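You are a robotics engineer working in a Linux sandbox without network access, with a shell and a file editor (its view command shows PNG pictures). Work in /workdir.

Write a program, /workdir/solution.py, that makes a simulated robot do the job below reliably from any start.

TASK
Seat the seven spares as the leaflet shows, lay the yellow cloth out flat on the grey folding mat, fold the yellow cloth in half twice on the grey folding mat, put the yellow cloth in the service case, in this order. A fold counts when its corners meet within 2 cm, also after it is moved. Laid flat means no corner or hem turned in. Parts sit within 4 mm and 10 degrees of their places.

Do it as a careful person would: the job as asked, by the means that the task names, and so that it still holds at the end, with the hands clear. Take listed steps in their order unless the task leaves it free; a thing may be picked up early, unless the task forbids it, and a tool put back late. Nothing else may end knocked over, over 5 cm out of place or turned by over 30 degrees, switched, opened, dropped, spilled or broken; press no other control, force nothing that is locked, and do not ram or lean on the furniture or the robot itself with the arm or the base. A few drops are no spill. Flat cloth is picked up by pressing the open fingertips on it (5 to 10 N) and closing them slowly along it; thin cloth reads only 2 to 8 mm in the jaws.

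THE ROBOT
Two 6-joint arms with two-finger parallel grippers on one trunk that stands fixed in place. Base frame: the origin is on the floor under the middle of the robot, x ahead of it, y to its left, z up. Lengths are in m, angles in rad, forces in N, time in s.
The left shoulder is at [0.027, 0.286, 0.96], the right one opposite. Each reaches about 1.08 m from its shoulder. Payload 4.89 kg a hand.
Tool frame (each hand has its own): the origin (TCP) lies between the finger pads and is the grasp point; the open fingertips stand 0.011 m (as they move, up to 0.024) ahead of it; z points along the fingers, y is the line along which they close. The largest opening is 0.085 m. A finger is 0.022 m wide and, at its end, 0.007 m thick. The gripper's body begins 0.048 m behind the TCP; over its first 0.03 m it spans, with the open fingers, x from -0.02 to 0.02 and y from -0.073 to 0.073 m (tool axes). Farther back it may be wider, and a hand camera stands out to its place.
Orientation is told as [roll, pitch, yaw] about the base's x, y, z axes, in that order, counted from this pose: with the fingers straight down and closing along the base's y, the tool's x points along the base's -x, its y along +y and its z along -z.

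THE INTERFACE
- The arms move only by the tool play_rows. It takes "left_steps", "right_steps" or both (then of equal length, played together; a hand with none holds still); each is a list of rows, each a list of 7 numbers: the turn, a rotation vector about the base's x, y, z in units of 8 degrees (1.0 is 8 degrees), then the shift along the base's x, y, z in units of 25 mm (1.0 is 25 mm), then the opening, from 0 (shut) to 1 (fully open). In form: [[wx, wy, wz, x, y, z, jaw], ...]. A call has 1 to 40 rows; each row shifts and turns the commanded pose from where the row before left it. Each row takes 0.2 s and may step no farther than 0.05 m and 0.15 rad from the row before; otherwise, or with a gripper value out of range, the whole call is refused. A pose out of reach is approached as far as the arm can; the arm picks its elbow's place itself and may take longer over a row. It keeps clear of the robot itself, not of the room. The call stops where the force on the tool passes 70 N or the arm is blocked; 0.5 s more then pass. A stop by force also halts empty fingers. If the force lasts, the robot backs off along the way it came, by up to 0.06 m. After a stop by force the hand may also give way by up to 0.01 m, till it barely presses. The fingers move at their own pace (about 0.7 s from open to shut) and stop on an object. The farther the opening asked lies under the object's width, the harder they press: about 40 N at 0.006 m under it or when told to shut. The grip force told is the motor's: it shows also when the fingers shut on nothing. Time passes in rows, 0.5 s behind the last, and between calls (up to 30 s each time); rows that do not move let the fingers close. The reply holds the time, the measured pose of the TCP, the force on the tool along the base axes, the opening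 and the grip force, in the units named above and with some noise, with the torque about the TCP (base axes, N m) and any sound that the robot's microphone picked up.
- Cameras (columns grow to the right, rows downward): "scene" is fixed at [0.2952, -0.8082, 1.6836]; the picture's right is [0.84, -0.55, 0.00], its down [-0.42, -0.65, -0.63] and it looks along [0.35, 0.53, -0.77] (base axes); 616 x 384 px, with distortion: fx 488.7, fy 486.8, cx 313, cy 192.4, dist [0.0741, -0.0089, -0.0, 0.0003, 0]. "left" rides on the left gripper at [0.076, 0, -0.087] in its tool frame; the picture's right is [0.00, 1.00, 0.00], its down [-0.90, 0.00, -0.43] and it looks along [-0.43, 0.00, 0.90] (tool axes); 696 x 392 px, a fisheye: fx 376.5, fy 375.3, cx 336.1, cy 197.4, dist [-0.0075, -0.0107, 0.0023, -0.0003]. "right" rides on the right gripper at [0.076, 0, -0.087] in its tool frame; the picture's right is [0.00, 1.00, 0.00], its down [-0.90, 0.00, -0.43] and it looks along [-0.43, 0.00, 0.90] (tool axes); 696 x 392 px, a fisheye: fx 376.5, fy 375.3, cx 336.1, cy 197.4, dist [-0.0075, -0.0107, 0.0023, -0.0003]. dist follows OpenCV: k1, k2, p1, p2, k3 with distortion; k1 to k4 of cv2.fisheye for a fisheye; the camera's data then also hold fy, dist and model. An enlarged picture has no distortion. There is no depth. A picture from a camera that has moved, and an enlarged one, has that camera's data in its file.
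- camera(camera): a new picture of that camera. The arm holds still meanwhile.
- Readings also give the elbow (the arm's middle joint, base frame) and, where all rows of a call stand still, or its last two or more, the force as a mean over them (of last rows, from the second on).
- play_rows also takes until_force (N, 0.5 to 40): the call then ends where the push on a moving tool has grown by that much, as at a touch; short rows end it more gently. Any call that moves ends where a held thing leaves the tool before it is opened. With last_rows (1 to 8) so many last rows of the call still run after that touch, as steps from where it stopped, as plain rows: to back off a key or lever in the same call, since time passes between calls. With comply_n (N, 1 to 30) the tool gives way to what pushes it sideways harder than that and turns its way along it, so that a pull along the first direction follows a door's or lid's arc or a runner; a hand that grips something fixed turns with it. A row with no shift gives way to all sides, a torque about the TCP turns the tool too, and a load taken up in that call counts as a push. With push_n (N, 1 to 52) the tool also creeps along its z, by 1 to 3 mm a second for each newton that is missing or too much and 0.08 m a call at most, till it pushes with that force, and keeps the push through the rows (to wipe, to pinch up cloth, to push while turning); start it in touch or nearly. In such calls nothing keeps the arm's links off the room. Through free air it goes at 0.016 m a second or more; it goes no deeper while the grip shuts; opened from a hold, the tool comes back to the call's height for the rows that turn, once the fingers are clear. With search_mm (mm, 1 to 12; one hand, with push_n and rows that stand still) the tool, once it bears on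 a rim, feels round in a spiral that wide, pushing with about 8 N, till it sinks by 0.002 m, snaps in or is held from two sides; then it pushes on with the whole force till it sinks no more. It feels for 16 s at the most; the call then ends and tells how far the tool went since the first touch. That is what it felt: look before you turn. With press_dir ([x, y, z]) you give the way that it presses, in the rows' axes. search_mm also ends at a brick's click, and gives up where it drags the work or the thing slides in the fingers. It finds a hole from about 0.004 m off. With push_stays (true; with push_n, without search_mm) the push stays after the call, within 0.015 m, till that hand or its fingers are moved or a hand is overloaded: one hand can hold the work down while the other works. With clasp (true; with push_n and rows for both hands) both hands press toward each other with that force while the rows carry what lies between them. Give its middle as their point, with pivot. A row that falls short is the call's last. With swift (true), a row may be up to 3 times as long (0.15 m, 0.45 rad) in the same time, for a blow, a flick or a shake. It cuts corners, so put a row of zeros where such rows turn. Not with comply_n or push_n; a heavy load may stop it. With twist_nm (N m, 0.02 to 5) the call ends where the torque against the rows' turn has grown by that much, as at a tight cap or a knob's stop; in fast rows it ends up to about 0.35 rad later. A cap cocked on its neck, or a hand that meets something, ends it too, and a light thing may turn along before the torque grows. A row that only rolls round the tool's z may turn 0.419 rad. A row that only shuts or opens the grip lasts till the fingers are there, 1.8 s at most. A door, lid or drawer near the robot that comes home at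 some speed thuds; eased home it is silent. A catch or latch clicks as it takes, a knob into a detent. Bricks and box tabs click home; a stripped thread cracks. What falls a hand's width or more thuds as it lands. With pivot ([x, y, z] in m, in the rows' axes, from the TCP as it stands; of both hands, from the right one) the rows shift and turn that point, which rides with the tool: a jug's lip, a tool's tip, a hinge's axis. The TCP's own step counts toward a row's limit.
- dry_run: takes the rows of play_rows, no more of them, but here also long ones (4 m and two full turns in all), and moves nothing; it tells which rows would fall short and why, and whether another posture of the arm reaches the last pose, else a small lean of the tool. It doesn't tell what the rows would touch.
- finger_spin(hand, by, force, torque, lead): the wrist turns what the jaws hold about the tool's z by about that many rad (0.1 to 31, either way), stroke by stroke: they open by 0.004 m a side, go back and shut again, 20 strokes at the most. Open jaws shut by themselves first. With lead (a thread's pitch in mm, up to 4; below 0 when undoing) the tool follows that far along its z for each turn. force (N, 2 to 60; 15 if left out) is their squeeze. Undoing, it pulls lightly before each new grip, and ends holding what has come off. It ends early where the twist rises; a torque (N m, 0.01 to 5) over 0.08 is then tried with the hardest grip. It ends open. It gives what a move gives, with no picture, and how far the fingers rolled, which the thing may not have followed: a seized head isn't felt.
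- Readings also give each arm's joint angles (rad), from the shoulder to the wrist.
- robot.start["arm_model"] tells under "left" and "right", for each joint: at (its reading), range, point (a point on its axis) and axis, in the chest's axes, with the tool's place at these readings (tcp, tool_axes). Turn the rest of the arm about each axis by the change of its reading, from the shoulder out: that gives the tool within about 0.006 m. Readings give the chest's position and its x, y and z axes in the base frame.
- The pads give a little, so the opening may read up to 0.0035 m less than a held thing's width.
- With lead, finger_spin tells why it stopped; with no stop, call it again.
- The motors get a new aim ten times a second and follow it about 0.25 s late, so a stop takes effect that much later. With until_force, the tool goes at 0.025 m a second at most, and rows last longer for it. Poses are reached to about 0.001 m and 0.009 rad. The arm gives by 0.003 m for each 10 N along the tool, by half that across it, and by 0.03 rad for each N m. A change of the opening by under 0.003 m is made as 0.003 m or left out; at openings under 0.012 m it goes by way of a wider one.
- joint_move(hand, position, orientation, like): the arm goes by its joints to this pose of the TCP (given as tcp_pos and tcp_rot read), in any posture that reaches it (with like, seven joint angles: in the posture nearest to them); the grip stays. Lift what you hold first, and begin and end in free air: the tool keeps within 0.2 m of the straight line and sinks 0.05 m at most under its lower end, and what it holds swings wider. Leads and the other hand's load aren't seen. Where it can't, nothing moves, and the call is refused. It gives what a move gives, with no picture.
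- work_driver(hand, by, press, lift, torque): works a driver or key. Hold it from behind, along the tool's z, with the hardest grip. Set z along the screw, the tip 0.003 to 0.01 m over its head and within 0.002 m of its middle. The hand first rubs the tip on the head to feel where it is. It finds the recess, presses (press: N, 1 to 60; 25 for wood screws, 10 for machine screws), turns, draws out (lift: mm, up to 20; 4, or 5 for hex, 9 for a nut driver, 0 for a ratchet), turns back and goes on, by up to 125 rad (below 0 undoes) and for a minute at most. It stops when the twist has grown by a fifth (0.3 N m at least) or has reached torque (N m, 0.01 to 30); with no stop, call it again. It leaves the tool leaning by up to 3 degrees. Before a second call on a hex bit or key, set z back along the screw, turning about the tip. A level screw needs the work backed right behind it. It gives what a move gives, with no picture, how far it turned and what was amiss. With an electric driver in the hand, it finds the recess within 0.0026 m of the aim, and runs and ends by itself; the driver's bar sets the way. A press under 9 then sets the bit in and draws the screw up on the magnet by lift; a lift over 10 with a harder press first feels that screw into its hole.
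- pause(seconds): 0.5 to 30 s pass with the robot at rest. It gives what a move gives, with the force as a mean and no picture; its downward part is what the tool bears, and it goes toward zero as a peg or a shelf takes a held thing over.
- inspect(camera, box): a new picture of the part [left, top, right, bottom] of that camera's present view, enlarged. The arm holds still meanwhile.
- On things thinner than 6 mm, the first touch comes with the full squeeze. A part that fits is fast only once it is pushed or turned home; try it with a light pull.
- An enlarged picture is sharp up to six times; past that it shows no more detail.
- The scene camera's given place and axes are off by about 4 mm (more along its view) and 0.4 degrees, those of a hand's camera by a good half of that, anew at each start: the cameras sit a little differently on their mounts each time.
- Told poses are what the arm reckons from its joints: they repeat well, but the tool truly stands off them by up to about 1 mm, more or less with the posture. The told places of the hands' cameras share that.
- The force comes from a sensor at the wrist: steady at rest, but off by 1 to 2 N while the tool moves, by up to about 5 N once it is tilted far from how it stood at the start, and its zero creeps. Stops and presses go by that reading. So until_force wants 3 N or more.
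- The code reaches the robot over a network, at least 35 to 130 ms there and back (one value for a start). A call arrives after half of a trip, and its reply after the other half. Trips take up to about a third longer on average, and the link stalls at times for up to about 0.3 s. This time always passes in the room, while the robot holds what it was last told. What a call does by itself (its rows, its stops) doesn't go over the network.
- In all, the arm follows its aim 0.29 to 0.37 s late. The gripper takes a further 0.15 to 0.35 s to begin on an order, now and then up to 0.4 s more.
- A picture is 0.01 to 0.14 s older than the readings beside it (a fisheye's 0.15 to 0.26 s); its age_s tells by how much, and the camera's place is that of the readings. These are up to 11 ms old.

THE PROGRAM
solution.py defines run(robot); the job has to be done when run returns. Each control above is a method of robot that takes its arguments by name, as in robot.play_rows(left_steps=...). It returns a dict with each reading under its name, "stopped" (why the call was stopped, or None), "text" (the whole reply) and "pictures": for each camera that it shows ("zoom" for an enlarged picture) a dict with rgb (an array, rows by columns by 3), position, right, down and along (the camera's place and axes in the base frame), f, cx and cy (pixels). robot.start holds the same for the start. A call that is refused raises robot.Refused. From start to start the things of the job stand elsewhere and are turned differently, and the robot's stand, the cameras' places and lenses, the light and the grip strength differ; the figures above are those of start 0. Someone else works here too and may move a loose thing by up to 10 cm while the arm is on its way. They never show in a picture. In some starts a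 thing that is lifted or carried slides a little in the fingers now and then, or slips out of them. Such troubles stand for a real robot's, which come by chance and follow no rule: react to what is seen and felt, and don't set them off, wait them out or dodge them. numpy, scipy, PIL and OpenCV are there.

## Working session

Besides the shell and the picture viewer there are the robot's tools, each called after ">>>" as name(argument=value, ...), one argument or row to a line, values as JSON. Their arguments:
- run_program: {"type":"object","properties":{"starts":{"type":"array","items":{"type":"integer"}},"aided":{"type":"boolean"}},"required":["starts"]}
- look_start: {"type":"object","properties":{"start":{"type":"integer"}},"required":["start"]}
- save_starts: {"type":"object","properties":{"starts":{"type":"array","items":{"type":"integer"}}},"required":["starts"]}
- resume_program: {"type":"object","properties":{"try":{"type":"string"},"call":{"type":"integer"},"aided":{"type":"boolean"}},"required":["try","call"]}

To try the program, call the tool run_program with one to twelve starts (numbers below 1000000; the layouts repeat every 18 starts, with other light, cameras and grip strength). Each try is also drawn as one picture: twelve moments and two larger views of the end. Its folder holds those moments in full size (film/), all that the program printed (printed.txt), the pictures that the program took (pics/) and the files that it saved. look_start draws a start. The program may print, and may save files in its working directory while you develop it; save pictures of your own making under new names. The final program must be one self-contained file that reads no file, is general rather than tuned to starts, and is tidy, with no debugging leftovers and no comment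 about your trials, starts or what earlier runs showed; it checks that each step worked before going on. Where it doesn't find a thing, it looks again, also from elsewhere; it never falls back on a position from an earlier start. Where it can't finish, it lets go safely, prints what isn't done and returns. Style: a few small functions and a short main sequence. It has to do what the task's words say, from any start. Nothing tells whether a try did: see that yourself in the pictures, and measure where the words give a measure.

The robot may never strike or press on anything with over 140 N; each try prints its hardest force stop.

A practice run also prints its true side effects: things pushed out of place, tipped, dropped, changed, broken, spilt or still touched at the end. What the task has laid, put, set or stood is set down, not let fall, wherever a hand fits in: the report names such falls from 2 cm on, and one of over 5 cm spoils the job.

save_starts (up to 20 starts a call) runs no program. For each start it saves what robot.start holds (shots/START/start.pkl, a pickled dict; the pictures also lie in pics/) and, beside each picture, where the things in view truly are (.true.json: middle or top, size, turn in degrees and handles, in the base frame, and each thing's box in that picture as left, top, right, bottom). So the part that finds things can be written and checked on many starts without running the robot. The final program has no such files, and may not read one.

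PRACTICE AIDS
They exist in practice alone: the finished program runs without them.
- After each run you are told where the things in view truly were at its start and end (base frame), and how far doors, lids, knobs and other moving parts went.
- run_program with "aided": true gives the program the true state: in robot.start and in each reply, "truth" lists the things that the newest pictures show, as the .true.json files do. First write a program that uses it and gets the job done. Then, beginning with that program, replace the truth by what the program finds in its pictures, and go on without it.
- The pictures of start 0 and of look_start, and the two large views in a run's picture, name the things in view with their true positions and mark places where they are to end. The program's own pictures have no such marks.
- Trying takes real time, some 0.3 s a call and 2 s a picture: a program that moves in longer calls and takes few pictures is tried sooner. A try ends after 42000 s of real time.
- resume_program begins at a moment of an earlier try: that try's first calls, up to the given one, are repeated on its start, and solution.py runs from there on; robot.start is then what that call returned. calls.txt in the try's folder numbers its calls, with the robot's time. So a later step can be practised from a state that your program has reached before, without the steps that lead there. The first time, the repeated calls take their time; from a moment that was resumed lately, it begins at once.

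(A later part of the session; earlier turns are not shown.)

View /tmp/a.png

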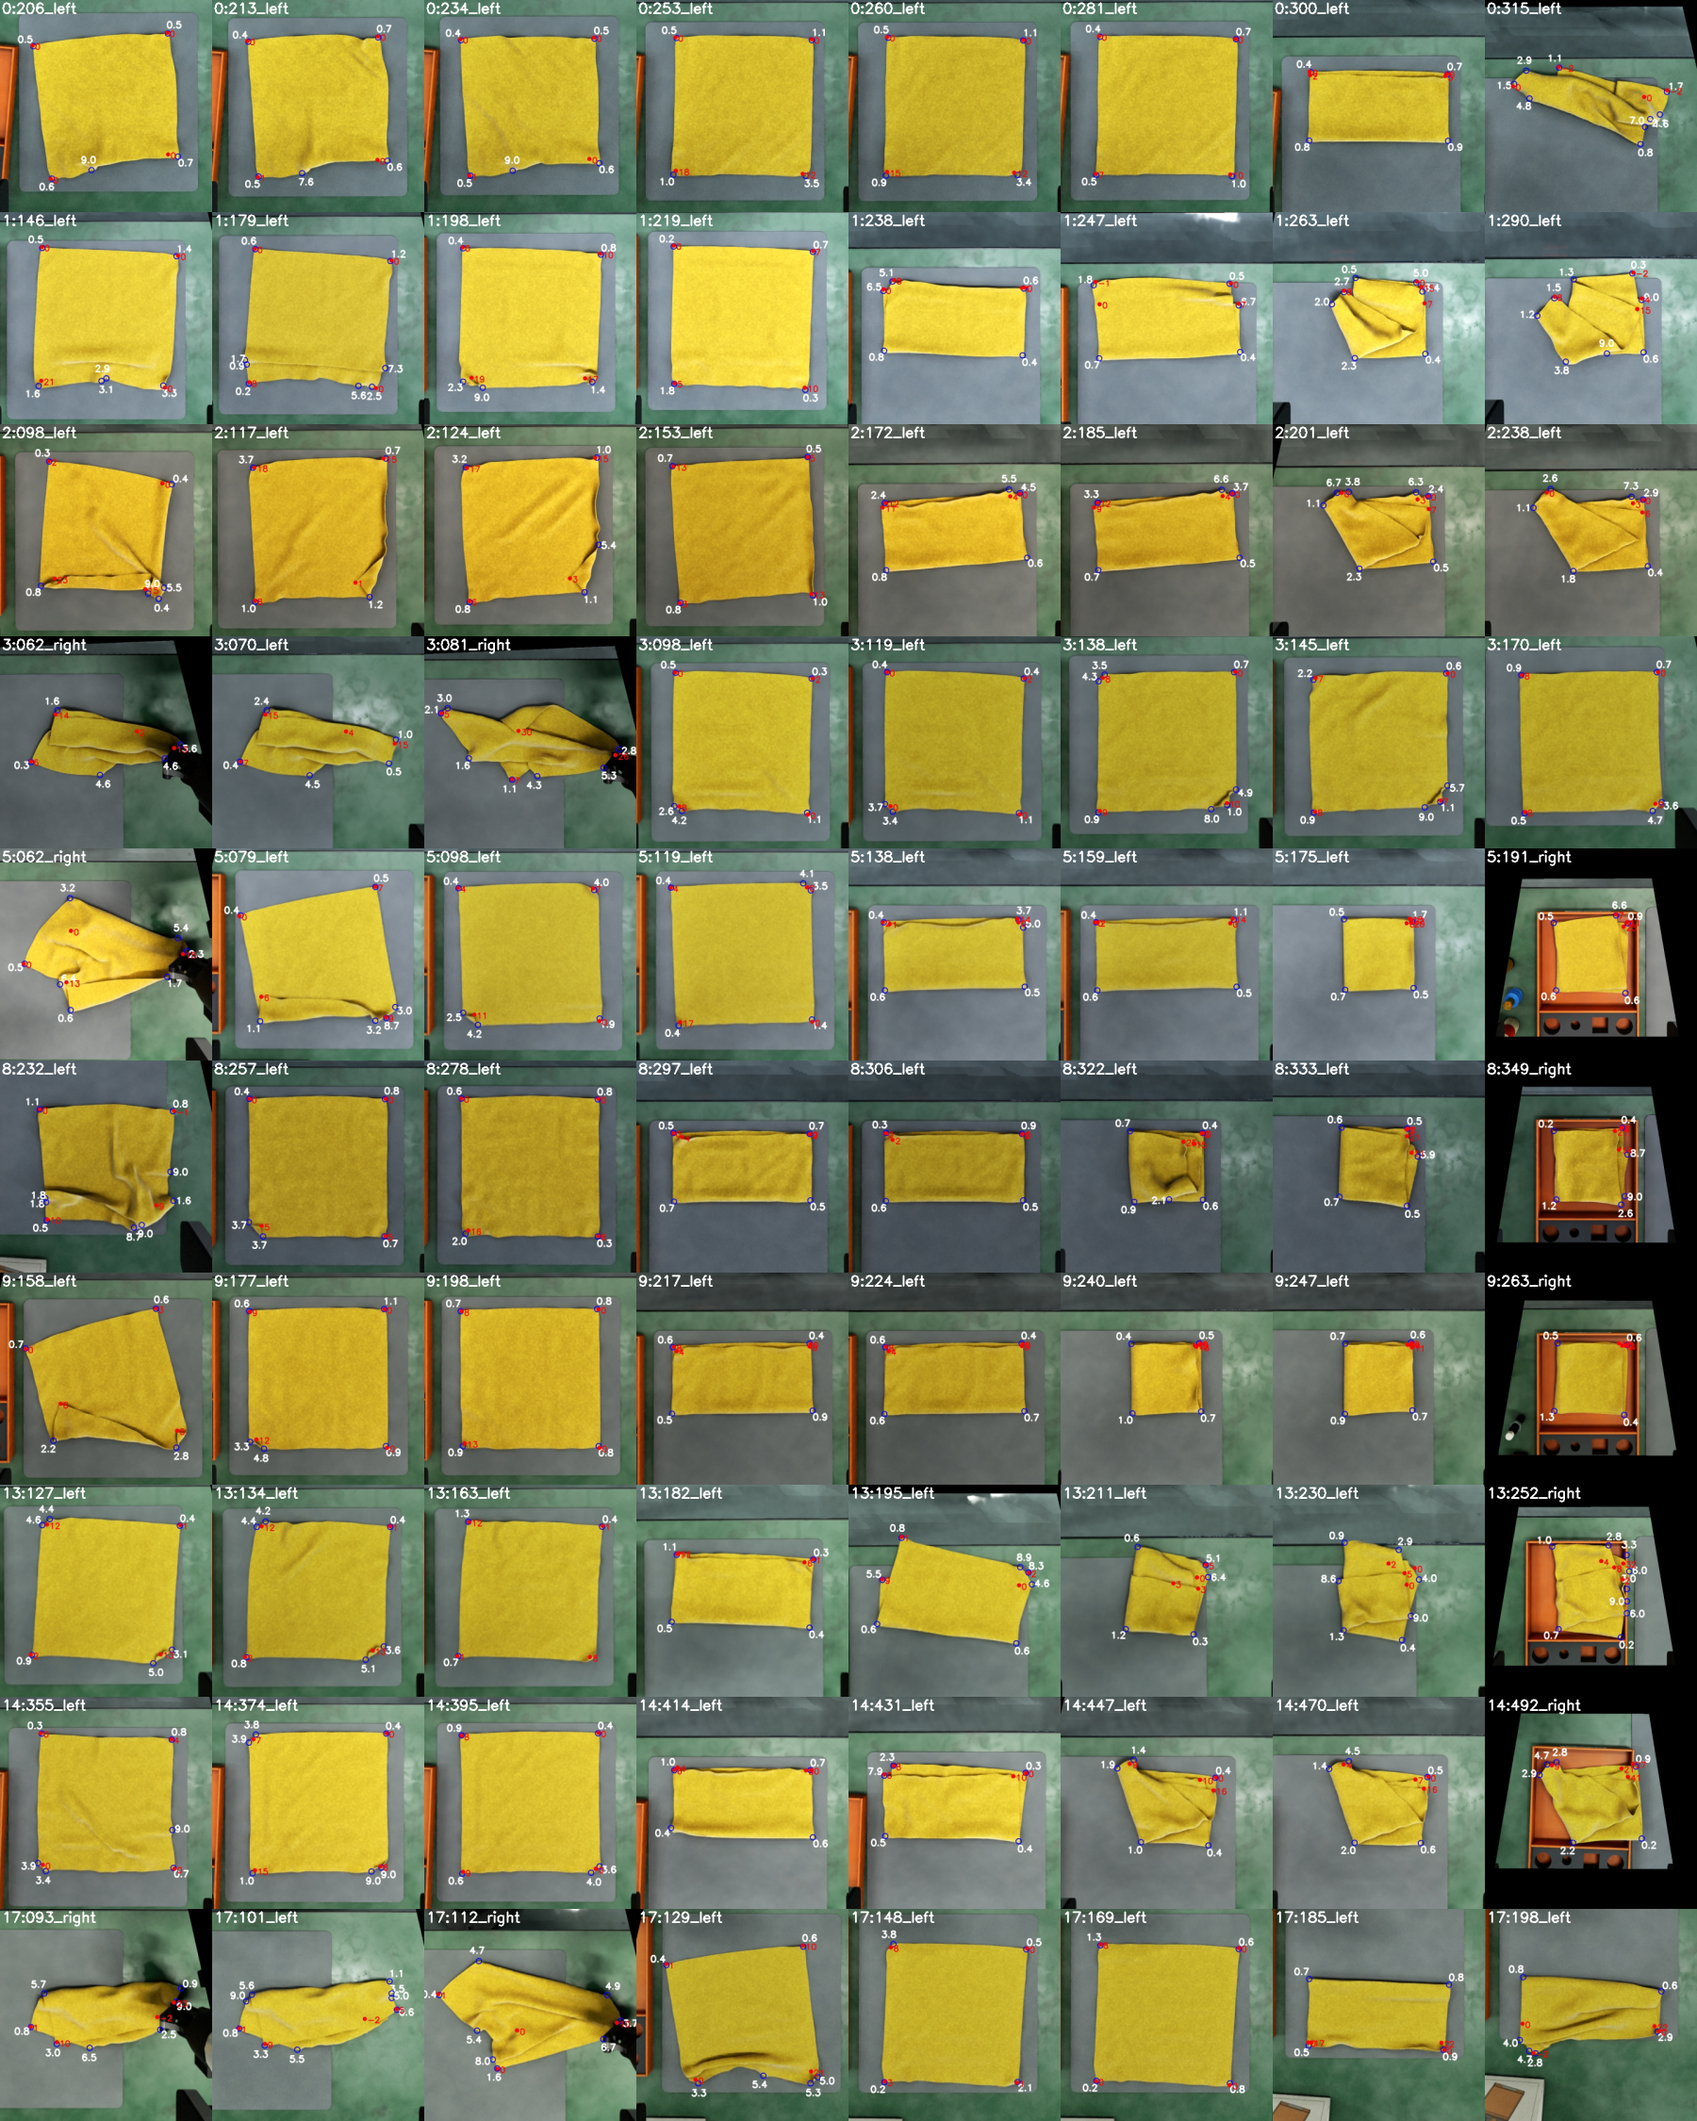

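```bash
cd /workdir; for s in 0 13; do echo "== $s"; sed -n '/^FLAT/,$p' runs/040_start$s/log.txt | cut -c1-250; done; echo; sed -n '/^FLAT/,$p' runs/040_start3/log.txt | cut -c1-250
```

```text
== 0
FLAT 281 591.3
   edge left 1.6 -0.2
   edge right -1.2 -0.5
288  608s(1042) shut     left  p=[0.7851 0.0818 0.7668] a=[-91.   0.  -1.] w=0.0025 F=[ 0.3 -0.5  6.8] g=40
288  608s(1042) shut     right p=[ 0.783  -0.0699  0.7664] a=[89.  0.  1.] w=0.0025 F=[0.  0.9 6.9] g=5
289  609s(1048) pinch    left  p=[0.7845 0.0823 0.7824] a=[-91.   0.  -1.] w=0.0025 F=[ 0.2  0.3 -0.3] g=40
289  609s(1048) pinch    right p=[ 0.7823 -0.0704  0.7819] a=[89.  0.  2.] w=0.0020 F=[-0.7  0.4 -0.6] g=40
291  614s(1068) over     left  p=[0.5596 0.0884 0.7798] a=[-91.  -0.  45.] w=0.0025 F=[ 0.9 -2.4 -0.8] g=40
291  614s(1068) over     right p=[ 0.558  -0.0656  0.7795] a=[ 89.   0. -45.] w=0.0017 F=[0.  2.3 0. ] g=40
295  628s(1091) ironed   left  p=[0.5611 0.0887 0.7607] a=[-91.  -0.  -1.] w=0.0708 F=[0.6 1.9 3.8] g=2
295  628s(1091) ironed   right p=[ 0.5598 -0.0654  0.7598] a=[89. -0.  1.] w=0.0708 F=[ 1.1 -1.1  4.2] g=2
   cloth 300 left area 0.51 0.51 [[0.545, 0.145, 0.743], [0.55, 0.142, 0.746], [0.548, -0.126, 0.745], [0.541, -0.127, 0.743]]
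   flaws [([0.54, 0.148], 135, 22), ([0.54, 0.073], 180, 15), ([0.539, 0.016], 180, 12)] sides [0.1379 0.2763 0.1381 0.2753] diag [0.308 0.309]
   GAPS [7, 7, 268, 272, 271, 269] z [0. 3. 2. 0.] 0.51
   iron left Tip(at=array([0.5402, 0.1481]), out=array([-0.703 ,  0.7112]), flaw=np.float64(0.02240987274874371), index=0) 45 0.0
303  648s(1113) ironed   left  p=[0.5543 0.1332 0.758 ] a=[44.  0.  1.] w=0.0717 F=[ 1.6 -0.5  3. ] g=0
   iron left Tip(at=array([0.5398, 0.0732]), out=array([-1.    ,  0.0052]), flaw=np.float64(0.014947597474745947), index=0) 90 0.0
307  658s(1137) ironed   left  p=[0.5605 0.0727 0.7608] a=[90. -0.  2.] w=0.0703 F=[2.1 1.7 4.1] g=2
   iron left Tip(at=array([0.5395, 0.0156]), out=array([-1.    ,  0.0052]), flaw=np.float64(0.01224904660727957), index=0) 90 0.0
311  668s(1152) ironed   left  p=[0.5598 0.0151 0.7616] a=[90. -0.  2.] w=0.0700 F=[0.5 0.7 0.5] g=0
   cloth 315 left area 0.31 0.32 [[0.548, 0.145, 0.743], [0.535, 0.191, 0.741], [0.489, -0.024, 0.741], [0.527, -0.115, 0.743]]
   flaws [([0.618, 0.15], 56, 94), ([0.517, 0.089], 160, 71), ([0.459, 0.064], 164, 32), ([0.487, -0.028], 176, 18)] sides [0.1314 0.6801 0.5143 0.064 ] diag [0.571 0.194]
   GAPS [48, 99, 220, 261, 179, 306] z [ 0. -2. -2.  0.] 0.32
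FOLD1 315 True
   no edge left 3516
FOLD2 318 False
STOW None 318 677.5
== 13
FLAT 163 317.4
   edge left 1.2 -0.0
   edge right 13.6 -9.6
170  334s( 527) shut     left  p=[0.8314 0.2754 0.7669] a=[-93.   0.  -2.] w=0.0027 F=[-3.  -0.9  8.2] g=20
170  334s( 527) shut     right p=[0.8366 0.1052 0.769 ] a=[-93. -24.  -2.] w=0.0067 F=[-0.4 -0.2  7.9] g=2
171  336s( 534) pinch    left  p=[0.8318 0.2756 0.7831] a=[-93.   0.  -2.] w=0.0027 F=[-0.5  0.  -0.8] g=19
171  336s( 534) pinch    right p=[0.8368 0.1056 0.7845] a=[-93. -24.  -2.] w=0.0020 F=[ 0.6  0.5 -0.7] g=18
173  341s( 552) over     left  p=[0.611  0.2852 0.7795] a=[-93.   0.  45.] w=0.0025 F=[-1.1 -0.6 -0.6] g=20
173  341s( 552) over     right p=[0.6059 0.1346 0.7792] a=[-93.  -0.  45.] w=0.0020 F=[ 0.3 -1.1  0.1] g=18
177  354s( 576) ironed   left  p=[0.6107 0.2849 0.7612] a=[-93.  -0.  -2.] w=0.0705 F=[-0.5  0.6  4.1] g=1
177  354s( 576) ironed   right p=[0.6074 0.1341 0.7606] a=[-93.  -0.  -2.] w=0.0705 F=[ 0.4 -0.1  4.2] g=2
   cloth 182 left area 0.50 0.51 [[0.6, 0.352, 0.744], [0.59, 0.082, 0.754], [0.588, 0.085, 0.754], [0.606, 0.335, 0.749]]
   flaws [([0.596, 0.351], 132, 27), ([0.584, 0.081], -139, 22)] sides [0.1367 0.2749 0.1372 0.2706] diag [0.301 0.309]
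   GAPS [270, 251, 4, 19, 267, 254] z [ 1. 11. 11.  6.] 0.51
   iron right Tip(at=array([0.5842, 0.0805]), out=array([-0.751 , -0.6603]), flaw=np.float64(0.022358166537346753), index=0) -49 0.0
186  377s( 601) ironed   right p=[0.5995 0.0945 0.7602] a=[-49.   0.  -1.] w=0.0715 F=[1.8 0.5 4.3] g=2
   iron left Tip(at=array([0.5964, 0.3512]), out=array([-0.6721,  0.7405]), flaw=np.float64(0.027308127093334685), index=0) 42 0.0
191  390s( 620) ironed   left  p=[0.6103 0.336  0.7609] a=[42. -0.  2.] w=0.0712 F=[-0.6 -1.8  3.7] g=2
   cloth 195 left area 0.60 0.59 [[0.6, 0.353, 0.743], [0.588, 0.082, 0.752], [0.504, 0.12, 0.744], [0.575, 0.372, 0.745]]
   flaws [([0.573, 0.389], 118, 46), ([0.675, 0.061], -59, 31)] sides [0.1797 0.2806 0.1524 0.2784] diag [0.295 0.352]
   GAPS [271, 262, 93, 31, 252, 290] z [0. 9. 1. 2.] 0.59
FOLD1 195 True
   edge left 9.2 5.5
200  405s( 643) shut     left  p=[0.6029 0.1076 0.7683] a=[-10.  -0.   2.] w=0.0035 F=[-1.8 -2.2  7.1] g=20
201  406s( 647) pinch    left  p=[0.6017 0.108  0.785 ] a=[-10.  -0.   2.] w=0.0032 F=[-0.8  0.7 -0.6] g=20
203  411s( 663) over     left  p=[0.6381 0.3439 0.783 ] a=[-10.   0. -45.] w=0.0032 F=[ 1.7 -0.4  1.8] g=20
207  425s( 690) ironed   left  p=[0.6378 0.3433 0.7623] a=[-10.  -0.   2.] w=0.0712 F=[-1.4 -0.6  4. ] g=2
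   cloth 211 left area 0.30 0.3 [[0.6, 0.353, 0.743], [0.622, 0.355, 0.746], [0.612, 0.306, 0.746], [0.575, 0.371, 0.748]]
   flaws [([0.561, 0.308], 166, 102), ([0.573, 0.38], 121, 43), ([0.592, 0.225], -99, 24), ([0.55, 0.29], 166, 12)] sides [0.1677 0.1384 0.1466 0.1505] diag [0.21  0.216]
   GAPS [22, 75, 50, 31, 49, 50] z [0. 3. 3. 5.] 0.3
   iron left Tip(at=array([0.5918, 0.2248]), out=array([-0.1642, -0.9864]), flaw=np.float64(0.023743821347720358), index=0) -9 0.0
214  438s( 715) ironed   left  p=[0.5946 0.2452 0.7629] a=[-10.   1.  -2.] w=0.0712 F=[0.1 1.8 2.2] g=1
   iron left Tip(at=array([0.5726, 0.3801]), out=array([-0.5138,  0.8579]), flaw=np.float64(0.04305905948948635), index=0) 31 0.0
218  448s( 739) ironed   left  p=[0.588  0.3554 0.7595] a=[31. -0.  1.] w=0.0808 F=[ 0.6 -1.2  3.6] g=2
   iron left Tip(at=array([0.5607, 0.3078]), out=array([-0.9693,  0.2459]), flaw=np.float64(0.101521129443789), index=0) 76 0.0
222  459s( 757) ironed   left  p=[0.6094 0.2953 0.759 ] a=[76.  0.  1.] w=0.0813 F=[ 0.6 -0.3  2.8] g=1
   iron left Tip(at=array([0.55  , 0.2897]), out=array([-0.9702,  0.2425]), flaw=np.float64(0.01248201510655109), index=0) 76 0.0
226  468s( 778) ironed   left  p=[0.5703 0.2844 0.7632] a=[76. -0.  2.] w=0.0707 F=[ 0.7 -0.9  3.1] g=0
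   cloth 230 left area 0.32 0.33 [[0.6, 0.352, 0.743], [0.577, 0.348, 0.748], [0.558, 0.316, 0.745], [0.567, 0.368, 0.743]]
   flaws [([0.535, 0.328], 158, 104), ([0.695, 0.213], -51, 67), ([0.71, 0.351], 37, 51), ([0.548, 0.381], 121, 48), ([0.503, 0.232], -147, 29), ([0.691, 0.217], -51, 21)] sides [0.1924 0.1357 0.1595 0.1528] diag [0.246 0.206]
   GAPS [24, 53, 37, 37, 55, 23] z [0. 5. 2. 0.] 0.33
FOLD2 230 True
   case 0.39 [ 0.7138 -0.0957 -0.2375]
   search service case 0.7062062621116638 [ 0.719 -0.106  0.   ]
   case 0.44 [ 0.7142 -0.0851 -0.2   ]
   edge right 8.4 3.9
245  499s( 816) shut     right p=[0.5995 0.2396 0.7698] a=[-3.  0.  4.] w=0.0067 F=[-1.  -3.3  7.4] g=11
246  500s( 820) pinch    right p=[0.5985 0.2401 0.7853] a=[-3.  0.  4.] w=0.0040 F=[-0.2  0.2 -0.7] g=5
248  507s( 844) stowed   right p=[ 0.6552 -0.1209  0.7796] a=[-0. -0. -0.] w=0.0040 F=[-0.6  0.   3.9] g=5
   cloth 252 right area 0.32 0.31 [[0.645, -0.011, 0.745], [0.621, -0.027, 0.751], [0.608, -0.053, 0.747], [0.613, -0.009, 0.775]]
   flaws [([0.585, -0.05], 168, 101), ([0.751, -0.144], -46, 62), ([0.588, 0.005], 128, 50), ([0.756, -0.009], 41, 50), ([0.671, -0.004], 87, 15), ([0.567, -0.145], -139, 22), ([0.662, -0.142], -87, 14)] sides [0.1811 0.1307 0.1665 0.1499] diag [0.23
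   in case [-0.1405 -0.0655] [0.0453 0.0881]
   GAPS [29, 52, 29, 44, 56, 31] z [ 2.  8.  4. 32.] 0.31
STOW True 252 513.1

FLAT 170 371.7
   edge left 2.0 0.1
   no edge right 6354
FOLD1 175 False
FOLD2 175 False
STOW None 175 379.1
```

```bash
cd /workdir; for s in 1 2 14 9 5; do echo "== $s"; sed -n '/^FLAT/,$p' runs/040_start$s/log.txt | grep -v "cloth " | cut -c1-200 | head -42; done
```

```text
== 1
FLAT 219 464.6
   edge left 0.0 -0.3
   edge right 16.4 -3.7
226  482s( 847) shut     left  p=[0.8894 0.2233 0.7672] a=[-92.  -0.  -2.] w=0.0039 F=[-1.   0.7  7.3] g=7
226  482s( 847) shut     right p=[0.9024 0.0531 0.7673] a=[-92. -50.  -2.] w=0.0076 F=[ 3.2 -2.4  8.6] g=20
227  484s( 853) pinch    left  p=[0.889  0.224  0.7838] a=[-92.  -0.  -2.] w=0.0023 F=[ 0.1 -0.1 -0.2] g=39
227  484s( 853) pinch    right p=[0.9005 0.0542 0.7822] a=[-92. -50.  -2.] w=0.0016 F=[ 0.1  0.3 -0.9] g=38
229  489s( 871) over     left  p=[0.6648 0.2314 0.7804] a=[-92.  -0.  45.] w=0.0023 F=[ 2.4 -0.9 -0.6] g=39
229  489s( 871) over     right p=[0.6596 0.0782 0.7791] a=[-92.  -0.  45.] w=0.0016 F=[-1.5  4.1 -0.4] g=39
233  503s( 897) ironed   left  p=[0.6661 0.2315 0.7609] a=[-92.   0.  -2.] w=0.0708 F=[1.6 0.3 2. ] g=1
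233  503s( 897) ironed   right p=[0.6617 0.0774 0.7614] a=[-92.  -0.  -2.] w=0.0704 F=[ 0.1 -0.6  3. ] g=1
   flaws [([0.636, 0.011], -137, 33)] sides [0.1394 0.2751 0.1347 0.2819] diag [0.317 0.304]
   GAPS [275, 260, 5, 29, 280, 255] z [0. 1. 0. 8.] 0.51
   iron right Tip(at=array([0.6359, 0.011 ]), out=array([-0.7297, -0.6838]), flaw=np.float64(0.03327119567336387), index=0) -47 0.0
242  526s( 920) ironed   right p=[0.6527 0.0266 0.7603] a=[-47.   0.  -2.] w=0.0743 F=[0.  0.3 4.1] g=1
   flaws [([0.6, 0.276], 139, 53), ([0.598, -0.004], -133, 32), ([0.604, 0.167], 177, 21), ([0.753, 0.294], 51, 18)] sides [0.1655 0.2841 0.1476 0.2757] diag [0.34 0.3 ]
   GAPS [275, 268, 43, 45, 263, 286] z [ 0.  7.  0. -1.] 0.57
FOLD1 247 True
   edge left 2.0 -2.3
252  544s( 942) shut     left  p=[0.6771 0.0283 0.7678] a=[-1.  1.  2.] w=0.0023 F=[-0.6 -2.3  7.7] g=39
253  545s( 946) pinch    left  p=[0.6764 0.0296 0.7842] a=[-1.  0.  2.] w=0.0023 F=[-0.2 -0.1 -0.8] g=39
255  550s( 964) over     left  p=[0.6817 0.2621 0.7831] a=[ -0.  -0. -45.] w=0.0023 F=[-1.8  0.9  3. ] g=39
259  564s( 986) ironed   left  p=[0.681  0.2616 0.765 ] a=[-1.  0.  2.] w=0.0704 F=[ 0.1  0.  -0.4] g=0
   flaws [([0.676, 0.263], 95, 104), ([0.753, 0.113], -48, 76), ([0.618, 0.116], -130, 54), ([0.757, 0.283], 43, 38), ([0.746, 0.121], -48, 36), ([0.599, 0.278], 141, 31)] sides [0.1245 0.168  0.1697 
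   GAPS [162, 20, 46, 153, 146, 34] z [ 8.  7.  0. 15.] 0.32
   iron left Tip(at=array([0.6181, 0.1164]), out=array([-0.6425, -0.7663]), flaw=np.float64(0.053698662665536544), index=0) -40 0.0
266  578s(1005) ironed   left  p=[0.6435 0.1465 0.7592] a=[-40.   0.  -2.] w=0.0812 F=[0.8 1.4 3.7] g=2
   iron left Tip(at=array([0.7528, 0.1134]), out=array([ 0.6715, -0.741 ]), flaw=np.float64(0.0757396647514674), index=0) 42 0.2
270  589s(1025) ironed   left  p=[0.7189 0.1507 0.7598] a=[42.  0. -2.] w=0.0805 F=[-0.6  0.5  2. ] g=1
   iron left Tip(at=array([0.7464, 0.1212]), out=array([ 0.6715, -0.741 ]), flaw=np.float64(0.036120077401811466), index=0) 42 0.0
274  598s(1046) ironed   left  p=[0.7311 0.138  0.7609] a=[42. -0. -2.] w=0.0768 F=[-1.   0.9  2.4] g=2
   iron left Tip(at=array([0.7565, 0.2834]), out=array([0.7328, 0.6805]), flaw=np.float64(0.038010767143317574), index=0) -47 0.5
278  609s(1064) ironed   left  p=[0.7381 0.2665 0.7595] a=[-47.  -0.   2.] w=0.0784 F=[-0.8 -1.3  2.8] g=2
   iron left Tip(at=array([0.6758, 0.2633]), out=array([-0.0925,  0.9957]), flaw=np.float64(0.10386305602518273), index=0) 5 0.0
282  621s(1080) ironed   left  p=[0.6811 0.2123 0.759 ] a=[ 5. -0.  2.] w=0.0800 F=[-0.9 -1.2  5.4] g=3
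  STOPPED 283 stopped in row 3 (left hand): the held thing left the tool; the commanded pose is now the measured one
  SHORT 283 left [ 0.6811  0.2123  0.809   5.0993 -0.      1.7189  0.08  ] [0.6803 0.2129 0.7986] [5.5004 0.1146 2.0054] ["left joints allow a turn about the tool's z of: [3.142, -2.793]", 'stopped in
   iron left Tip(at=array([0.5994, 0.2778]), out=array([-0.774 ,  0.6332]), flaw=np.float64(0.03125293369076759), index=0) 51 0.0
286  630s(1096) ironed   left  p=[0.6162 0.2649 0.7655] a=[51. -0.  2.] w=0.0715 F=[ 0.3 -0.2 -0.2] g=0
   flaws [([0.671, 0.077], -98, 104), ([0.598, 0.25], 154, 71), ([0.767, 0.09], -50, 68), ([0.639, 0.103], -130, 60), ([0.583, 0.258], 154, 51), ([0.759, 0.231], 7, 31), ([0.698, 0.283], 100, 14), ([0
   GAPS [173, 75, 55, 166, 164, 25] z [ 8.  4. -2. 15.] 0.36
FOLD2 290 True
== 2
FLAT 153 302.0
   edge left 0.8 -0.7
   edge right 1.6 -0.8
160  318s( 566) shut     left  p=[0.7214 0.2413 0.7672] a=[-87.   0.  -1.] w=0.0024 F=[3.  0.6 7.9] g=38
160  318s( 566) shut     right p=[0.7364 0.0908 0.7678] a=[93.  0.  2.] w=0.0048 F=[0.5 1.8 6.7] g=6
161  320s( 572) pinch    left  p=[0.7199 0.2411 0.7837] a=[-87.   0.  -1.] w=0.0024 F=[0.5 0.6 0.4] g=38
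161  320s( 572) pinch    right p=[0.7354 0.0902 0.7827] a=[93. -0.  2.] w=0.0024 F=[-0.9  0.8  0.3] g=38
163  325s( 591) over     left  p=[0.5015 0.2308 0.7791] a=[-87.   0.  45.] w=0.0024 F=[ 0.4 -2.5  2.1] g=38
163  325s( 591) over     right p=[0.5096 0.0758 0.7794] a=[ 94.  -0. -45.] w=0.0024 F=[1.8 2.8 0.8] g=37
167  339s( 618) ironed   left  p=[0.5028 0.2306 0.7626] a=[-86.  -0.  -2.] w=0.0707 F=[1.6 0.1 1.2] g=0
167  339s( 618) ironed   right p=[0.5103 0.0761 0.7615] a=[94.  0.  2.] w=0.0707 F=[1.6 0.5 2.6] g=2
   flaws [([0.491, 0.073], -176, 24), ([0.486, 0.142], -176, 16)] sides [0.1358 0.2783 0.1368 0.2761] diag [0.31  0.308]
   GAPS [267, 254, 11, 20, 274, 247] z [ 0. 12. 11.  4.] 0.5
   iron right Tip(at=array([0.491 , 0.0729]), out=array([-0.9971, -0.0766]), flaw=np.float64(0.02393230517226475), index=0) -86 0.4
176  362s( 644) ironed   right p=[0.5118 0.0752 0.7616] a=[-85.  -0.  -2.] w=0.0707 F=[ 1.7 -0.2  2.8] g=1
   iron left Tip(at=array([0.4857, 0.1419]), out=array([-0.9971, -0.0766]), flaw=np.float64(0.016013062012569204), index=0) -86 0.4
181  378s( 662) ironed   left  p=[0.5058 0.1432 0.7614] a=[-85.   0.  -2.] w=0.0704 F=[1.9 0.  2.3] g=0
   flaws [([0.491, 0.071], -176, 18), ([0.487, 0.13], -176, 14)] sides [0.1363 0.2784 0.1363 0.2766] diag [0.31  0.308]
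   GAPS [268, 256, 13, 20, 276, 248] z [ 0. 12.  9.  4.] 0.5
FOLD1 185 True
   edge left -0.4 -0.2
190  394s( 687) shut     left  p=[0.5619 0.046  0.7679] a=[4. 0. 2.] w=0.0024 F=[ 1.7 -3.   8.5] g=38
191  395s( 691) pinch    left  p=[0.5609 0.0466 0.7851] a=[4. 0. 2.] w=0.0024 F=[0.4 0.2 0.5] g=38
193  400s( 710) over     left  p=[0.5446 0.2749 0.7836] a=[  5.  -0. -45.] w=0.0024 F=[ 3.5 -0.5  0.7] g=38
197  414s( 734) ironed   left  p=[0.5446 0.2739 0.7651] a=[5. 0. 2.] w=0.0704 F=[ 1.2 -1.9  1.1] g=0
   flaws [([0.554, 0.273], 98, 100), ([0.63, 0.293], 40, 60), ([0.479, 0.193], 179, 33), ([0.619, 0.224], -15, 32), ([0.478, 0.144], 179, 22), ([0.479, 0.291], 137, 29), ([0.482, 0.078], -120, 28), ([
   GAPS [172, 29, 176, 22, 26, 152] z [0. 0. 7. 3.] 0.34
   iron right Tip(at=array([0.4822, 0.0784]), out=array([-0.5055, -0.8628]), flaw=np.float64(0.02846591863111063), index=0) -30 0.0
205  431s( 760) ironed   right p=[0.4931 0.0973 0.7617] a=[-30.  -0.  -2.] w=0.0707 F=[1.1 1.3 5.1] g=2
   iron left Tip(at=array([0.6192, 0.2244]), out=array([ 0.9661, -0.2583]), flaw=np.float64(0.03200226914062742), index=0) 75 0.0
210  446s( 781) ironed   left  p=[0.5984 0.2296 0.7628] a=[75. -0. -2.] w=0.0721 F=[ 1.  -0.2  2.5] g=0
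   iron left Tip(at=array([0.6304, 0.2932]), out=array([0.7695, 0.6386]), flaw=np.float64(0.05958115708297778), index=0) 100 1.0
214  455s( 801) ironed   left  p=[0.586  0.2862 0.7623] a=[100.   0.  -2.] w=0.0802 F=[ 0.5 -0.6  1.1] g=0
   iron left Tip(at=array([0.5578, 0.2947]), out=array([-0.0758,  0.9971]), flaw=np.float64(0.014047933811233974), index=0) 4 0.7
218  466s( 817) ironed   left  p=[0.56   0.2735 0.7637] a=[4. 0. 2.] w=0.0707 F=[ 0.5 -1.   1. ] g=0
   iron left Tip(at=array([0.5538, 0.2728]), out=array([-0.1436,  0.9896]), flaw=np.float64(0.10032700206805362), index=0) 8 0.0
222  476s( 836) ironed   left  p=[0.5611 0.2231 0.7623] a=[ 8. -0.  2.] w=0.0802 F=[ 0.9 -0.5  0.7] g=0
   iron left Tip(at=array([0.4786, 0.2906]), out=array([-0.7277,  0.6859]), flaw=np.float64(0.02894959091538311), index=0) 47 0.0
226  486s( 849) ironed   left  p=[0.4933 0.2764 0.764 ] a=[47. -0.  2.] w=0.0707 F=[ 1.6 -0.7  0.9] g=0
   iron left Tip(at=array([0.479 , 0.1931]), out=array([-0.9999,  0.0168]), flaw=np.float64(0.03255158347267835), index=0) 89 0.0
230  496s( 862) ironed   left  p=[0.501  0.1928 0.7619] a=[89.  0.  2.] w=0.0728 F=[ 1.7 -1.9  2.9] g=1
   iron left Tip(at=array([0.4781, 0.1437]), out=array([-0.9999,  0.0168]), flaw=np.float64(0.02198137384901603), index=0) 89 0.0
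== 14
FLAT 395 836.3
   edge left 0.4 -0.0
   edge right 0.4 -0.6
402  852s(1559) shut     left  p=[0.7776 0.2776 0.7669] a=[-90.  -0.  -1.] w=0.0079 F=[3.8 0.1 8.3] g=25
402  852s(1559) shut     right p=[0.7757 0.124  0.7677] a=[-89.  -6.  -2.] w=0.0079 F=[-0.6 -1.2  7.1] g=12
403  854s(1563) pinch    left  p=[0.7752 0.2776 0.7822] a=[-90.  -0.  -1.] w=0.0023 F=[ 0.1 -1.1 -0.6] g=11
403  854s(1563) pinch    right p=[0.7754 0.1234 0.7839] a=[-89.  -6.  -2.] w=0.0076 F=[-0.5  1.1 -0.5] g=10
405  859s(1581) over     left  p=[0.5467 0.2763 0.7794] a=[-90.   0.  45.] w=0.0023 F=[-1.3 -0.3 -0.3] g=11
405  859s(1581) over     right p=[0.5492 0.1238 0.7795] a=[-89.  -0.  45.] w=0.0023 F=[-0.1  0.5 -1.3] g=26
409  872s(1606) ironed   left  p=[0.5484 0.2766 0.761 ] a=[-90.   0.  -2.] w=0.0707 F=[ 0.9 -0.5  3.2] g=2
409  872s(1606) ironed   right p=[0.5502 0.125  0.761 ] a=[-89.  -0.  -2.] w=0.0707 F=[ 0.6 -0.3  2.7] g=2
   flaws [([0.664, 0.065], -46, 29), ([0.666, 0.141], -2, 20), ([0.533, 0.156], 180, 17)] sides [0.1318 0.2762 0.1388 0.2731] diag [0.308 0.304]
   GAPS [9, 14, 272, 254, 265, 261] z [4. 6. 0. 9.] 0.48
   iron right Tip(at=array([0.6643, 0.0649]), out=array([ 0.6947, -0.7193]), flaw=np.float64(0.028534498863326072), index=0) 44 0.0
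418  896s(1634) ironed   right p=[0.6497 0.0801 0.7589] a=[44.  0. -2.] w=0.0716 F=[-2.3  0.7  6.2] g=3
   iron right Tip(at=array([0.6661, 0.1408]), out=array([ 0.9996, -0.0272]), flaw=np.float64(0.02003920711357613), index=0) 88 0.0
422  906s(1653) ironed   right p=[0.6455 0.1415 0.7617] a=[88.  0. -2.] w=0.0704 F=[-1.   0.3 -0.8] g=0
   iron left Tip(at=array([0.5325, 0.1564]), out=array([-1.    ,  0.0019]), flaw=np.float64(0.017001922185295636), index=0) 90 0.5
427  922s(1673) ironed   left  p=[0.554  0.1558 0.7606] a=[90. -0.  2.] w=0.0713 F=[2.7 0.6 2.9] g=2
   flaws [([0.534, 0.127], 177, 30), ([0.53, 0.053], -138, 38), ([0.539, 0.214], 177, 25), ([0.547, 0.332], 130, 26), ([0.542, 0.263], 177, 12)] sides [0.1512 0.2696 0.1336 0.2815] diag [0.304 0.316]
   GAPS [26, 28, 263, 256, 281, 239] z [ 0.  8.  0. 10.] 0.51
FOLD1 431 True
   edge left 2.8 -1.5
436  942s(1719) shut     left  p=[0.6057 0.0756 0.7676] a=[-1. -0.  1.] w=0.0056 F=[-0.2 -1.7  6.7] g=4
437  944s(1727) pinch    left  p=[0.6053 0.0761 0.7843] a=[-1. -0.  2.] w=0.0023 F=[-0.1  0.  -1. ] g=26
439  949s(1747) over     left  p=[0.6122 0.3057 0.7843] a=[ -1.   0. -45.] w=0.0023 F=[ 0.4 -0.1 -0.2] g=25
443  962s(1776) ironed   left  p=[0.6118 0.3041 0.7624] a=[-2. -0.  1.] w=0.0704 F=[-0.7 -2.1  2.7] g=2
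   flaws [([0.547, 0.333], 130, 75), ([0.688, 0.31], 34, 57), ([0.538, 0.225], 173, 27), ([0.702, 0.317], 34, 25), ([0.55, 0.33], 130, 21)] sides [0.1344 0.156  0.1556 0.1981] diag [0.262 0.184]
   GAPS [174, 33, 172, 35, 31, 143] z [16.  9.  0. 10.] 0.32
   iron left Tip(at=array([0.6884, 0.3105]), out=array([0.8327, 0.5537]), flaw=np.float64(0.05672527610961798), index=0) -56 0.0
450  977s(1801) ironed   left  p=[0.6536 0.287  0.7583] a=[-56.  -0.   2.] w=0.0812 F=[-1.5 -1.6  4. ] g=3
  STOPPED 451 stopped in row 3 (left hand): the held thing left the tool; the commanded pose is now the measured one
  SHORT 451 left [  0.6536   0.287    0.8083 -56.2645  -0.2292   1.6043   0.08  ] [0.654  0.287  0.7995] [-56.2645  -0.1719   2.0054] ["left joints allow a turn about the tool's z of: [2.094, -4.014]"
   iron left Tip(at=array([0.7021, 0.3172]), out=array([0.8327, 0.5537]), flaw=np.float64(0.025464260734893406), index=0) -56 0.0
454  985s(1824) ironed   left  p=[0.6854 0.3052 0.7602] a=[-57.   0.   2.] w=0.0716 F=[-1.4 -1.9  4.9] g=2
   iron left Tip(at=array([0.5472, 0.3335]), out=array([-0.6425,  0.7663]), flaw=np.float64(0.07461930327249106), index=0) -140 0.3
458  997s(1841) ironed   left  p=[0.5804 0.2945 0.7587] a=[-140.   -0.   -1.] w=0.0808 F=[ 1.4 -1.7  4.2] g=3
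   iron left Tip(at=array([0.5498, 0.3301]), out=array([-0.6425,  0.7663]), flaw=np.float64(0.020698662110230463), index=0) -140 0.0
462 1006s(1859) ironed   left  p=[0.5631 0.3152 0.7619] a=[-140.    0.   -2.] w=0.0707 F=[ 0.9 -1.5  3. ] g=2
   iron left Tip(at=array([0.5376, 0.225 ]), out=array([-0.9916,  0.1293]), flaw=np.float64(0.02730724354675739), index=0) -97 0.0
466 1016s(1877) ironed   left  p=[0.5589 0.2226 0.7621] a=[-97.  -0.  -2.] w=0.0707 F=[2.3 0.5 2.9] g=2
   flaws [([0.553, 0.334], 127, 71), ([0.697, 0.3], 28, 64), ([0.538, 0.226], 172, 20)] sides [0.1335 0.1539 0.1673 0.2037] diag [0.265 0.187]
== 9
FLAT 198 405.1
   edge left 0.0 -0.2
   edge right 0.4 0.1
205  422s( 833) shut     left  p=[0.7803 0.1187 0.767 ] a=[-89.   0.  -1.] w=0.0034 F=[-1.7 -0.2  7. ] g=8
205  422s( 833) shut     right p=[ 0.7826 -0.0347  0.7665] a=[91.  0.  1.] w=0.0095 F=[ 3.1 -0.7  8.1] g=22
206  423s( 837) pinch    left  p=[0.78   0.1186 0.782 ] a=[-89.   0.  -1.] w=0.0027 F=[ 0.1 -0.2 -1.4] g=5
206  423s( 837) pinch    right p=[ 0.7808 -0.0348  0.7822] a=[91.  0.  2.] w=0.0091 F=[ 1.5  0.1 -0.5] g=21
208  428s( 856) over     left  p=[0.5502 0.1168 0.78  ] a=[-89.  -0.  45.] w=0.0027 F=[ 1.1 -0.4  1.3] g=6
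208  428s( 856) over     right p=[ 0.5522 -0.0373  0.7794] a=[ 91.  -0. -45.] w=0.0091 F=[ 0.7 -0.8  0.6] g=21
212  442s( 878) ironed   left  p=[0.5527 0.1166 0.7609] a=[-89.   0.  -2.] w=0.0711 F=[2.1 0.1 4.4] g=2
212  442s( 878) ironed   right p=[ 0.5538 -0.0371  0.7605] a=[90. -0.  2.] w=0.0714 F=[ 2.5 -1.7  4. ] g=2
   flaws [([0.531, 0.114], -179, 19)] sides [0.1369 0.2792 0.139  0.2738] diag [0.307 0.311]
   GAPS [264, 271, 10, 10, 269, 266] z [8. 4. 8. 0.] 0.51
   iron left Tip(at=array([0.5314, 0.114 ]), out=array([-0.9997, -0.0252]), flaw=np.float64(0.018995392436778603), index=0) -89 0.4
220  463s( 900) ironed   left  p=[0.5526 0.1142 0.7603] a=[-89.  -0.  -1.] w=0.0714 F=[1.8 0.4 4.1] g=2
   flaws [([0.531, 0.119], -179, 15)] sides [0.1372 0.2791 0.1388 0.2737] diag [0.307 0.311]
   GAPS [264, 271, 10, 9, 269, 266] z [8. 4. 8. 0.] 0.51
FOLD1 224 True
   edge left -0.4 -0.0
229  483s( 936) shut     left  p=[ 0.6057 -0.0689  0.7676] a=[2. 0. 2.] w=0.0049 F=[ 0.2 -1.9  6.2] g=4
230  485s( 941) pinch    left  p=[ 0.6048 -0.0682  0.7844] a=[1. 0. 2.] w=0.0027 F=[-0.5 -0.2 -1. ] g=22
232  490s( 958) over     left  p=[0.6    0.1588 0.7836] a=[  1.   0. -45.] w=0.0027 F=[-0.1 -0.5 -0.5] g=21
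236  504s( 981) ironed   left  p=[0.5996 0.1572 0.7617] a=[ 1. -0.  2.] w=0.0714 F=[-0.7 -2.7  4.6] g=3
   flaws [([0.669, 0.181], 48, 31)] sides [0.1442 0.1391 0.1365 0.1367] diag [0.194 0.199]
   GAPS [13, 17, 5, 6, 11, 19] z [ 5. 15. 13.  0.] 0.26
   iron left Tip(at=array([0.669 , 0.1805]), out=array([0.6754, 0.7374]), flaw=np.float64(0.030757124364775987), index=0) -42 0.0
243  518s(1003) ironed   left  p=[0.6551 0.1642 0.7617] a=[-43.   0.   1.] w=0.0714 F=[-2.5 -1.2  4.2] g=2
   flaws [] sides [0.1449 0.1385 0.1355 0.1339] diag [0.191 0.199]
   GAPS [12, 14, 11, 5, 10, 17] z [ 4. 14. 11.  0.] 0.25
FOLD2 247 True
   case 0.45 [ 0.6656 -0.2505  0.0046]
   edge right -0.4 -0.2
256  539s(1031) shut     right p=[0.6076 0.0667 0.7689] a=[-1.  0.  4.] w=0.0072 F=[ 3.3 -5.2  8.5] g=17
257  541s(1037) pinch    right p=[0.6054 0.0678 0.7849] a=[-1. -0.  4.] w=0.0046 F=[ 0.9  0.  -0.8] g=22
259  547s(1063) stowed   right p=[ 0.6074 -0.2864  0.7796] a=[-0.  0.  0.] w=0.0046 F=[ 1.4 -0.9  0.3] g=22
   flaws [([0.583, -0.172], 87, 12)] sides [0.1381 0.1404 0.1433 0.1405] diag [0.196 0.201]
   in case [-0.1286 -0.0666] [0.0174 0.0792]
   GAPS [18, 15, 9, 5, 11, 21] z [ 7. 15. 14.  2.] 0.26
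STOW True 263 553.5
== 5
FLAT 119 233.5
   edge left 0.8 -0.3
   edge right 2.8 -0.2
126  250s( 436) shut     left  p=[0.7806 0.1684 0.767 ] a=[-89.  -0.  -1.] w=0.0024 F=[-0.1 -0.3  7. ] g=41
126  250s( 436) shut     right p=[0.7866 0.0162 0.7674] a=[92. -0.  1.] w=0.0032 F=[1.9 0.  7.5] g=5
127  252s( 442) pinch    left  p=[0.7789 0.169  0.783 ] a=[-89.  -0.  -1.] w=0.0024 F=[-1.  -0.7  0.3] g=40
127  252s( 442) pinch    right p=[0.7854 0.0162 0.7825] a=[92. -0.  1.] w=0.0027 F=[ 0.2  1.  -0.4] g=4
129  257s( 460) over     left  p=[0.5523 0.1624 0.7793] a=[-89.  -0.  45.] w=0.0024 F=[-2.   2.3 -1. ] g=40
129  257s( 460) over     right p=[0.5569 0.0084 0.7796] a=[ 92.  -0. -45.] w=0.0027 F=[-0.6  2.1  0.1] g=4
133  270s( 485) ironed   left  p=[0.5536 0.1621 0.7605] a=[-88.  -0.  -1.] w=0.0707 F=[-0.4 -0.3  2.7] g=1
133  270s( 485) ironed   right p=[0.5579 0.0084 0.7611] a=[92. -0.  2.] w=0.0712 F=[2.  0.2 3.2] g=2
   flaws [([0.536, 0.118], -179, 19), ([0.537, 0.068], -179, 17), ([0.539, -0.052], -134, 24), ([0.533, 0.223], 136, 17)] sides [0.137  0.2742 0.1371 0.2752] diag [0.307 0.307]
   GAPS [14, 16, 254, 269, 267, 255] z [ 2.  1. 14.  0.] 0.5
   iron right Tip(at=array([ 0.5394, -0.0524]), out=array([-0.6899, -0.7239]), flaw=np.float64(0.023926629893015444), index=0) -44 0.0
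142  292s( 508) ironed   right p=[ 0.555  -0.0365  0.7608] a=[-44.  -0.  -1.] w=0.0712 F=[1.1 2.  2.9] g=2
   iron left Tip(at=array([0.5355, 0.118 ]), out=array([-0.9998, -0.0221]), flaw=np.float64(0.018857829205429257), index=0) -89 0.5
147  306s( 525) ironed   left  p=[0.5568 0.1178 0.7607] a=[-89.  -0.  -1.] w=0.0704 F=[0.8 1.2 4.1] g=2
   iron left Tip(at=array([0.5366, 0.0676]), out=array([-0.9998, -0.0221]), flaw=np.float64(0.017145469975514294), index=0) -89 0.0
151  316s( 542) ironed   left  p=[0.5578 0.068  0.7609] a=[-89.  -0.  -2.] w=0.0712 F=[-0.9 -0.4  3.8] g=1
   iron left Tip(at=array([0.5332, 0.2227]), out=array([-0.7214,  0.6926]), flaw=np.float64(0.017047722548739718), index=0) -134 0.0
155  326s( 558) ironed   left  p=[0.5486 0.2078 0.761 ] a=[-134.   -0.   -2.] w=0.0704 F=[ 0. -1.  3.] g=1
   flaws [([0.537, 0.066], -179, 15), ([0.535, 0.118], -179, 14)] sides [0.1374 0.2753 0.1361 0.2747] diag [0.306 0.308]
   GAPS [5, 17, 268, 268, 273, 263] z [ 0.  2. 14.  0.] 0.51
FOLD1 159 True
   edge left 0.4 -0.0
164  347s( 596) shut     left  p=[ 0.6077 -0.023   0.7676] a=[1. 0. 2.] w=0.0065 F=[-0.9 -3.6  6.7] g=16
165  348s( 602) pinch    left  p=[ 0.607  -0.0213  0.7834] a=[ 1. -0.  2.] w=0.0044 F=[-1.2  0.  -0.2] g=41
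167  353s( 623) over     left  p=[0.6011 0.2049 0.7828] a=[  2.   0. -45.] w=0.0041 F=[ 0.8 -0.2  0.4] g=41
171  367s( 647) ironed   left  p=[0.6009 0.2038 0.7619] a=[ 1. -0.  2.] w=0.0707 F=[-0.8 -1.9  3. ] g=2
   flaws [] sides [0.1456 0.1378 0.1383 0.1382] diag [0.197 0.198]
   GAPS [6, 18, 10, 25, 8, 22] z [22. 20. 15.  0.] 0.26
FOLD2 175 True
   case 0.41 [ 0.6657 -0.2039 -0.0408]
   edge right 0.4 -0.4
184  388s( 678) shut     right p=[0.6085 0.1121 0.7694] a=[1. 0. 4.] w=0.0032 F=[ 2.8 -3.3  7.1] g=41
185  389s( 682) pinch    right p=[0.6057 0.1133 0.7863] a=[ 1. -0.  4.] w=0.0027 F=[ 0.2  0.7 -0.4] g=41
187  395s( 708) stowed   right p=[ 0.6067 -0.2401  0.7788] a=[-0.  0.  0.] w=0.0027 F=[0.3 0.7 0.7] g=41
   flaws [([0.528, -0.122], 137, 40), ([0.592, -0.123], 88, 19)] sides [0.1394 0.135  0.155  0.1477] diag [0.201 0.207]
   in case [-0.1382 -0.0654] [0.0166 0.0827]
   GAPS [33, 9, 17, 27, 27, 23] z [ 7. 23. 11.  2.] 0.28
STOW True 191 401.2
```

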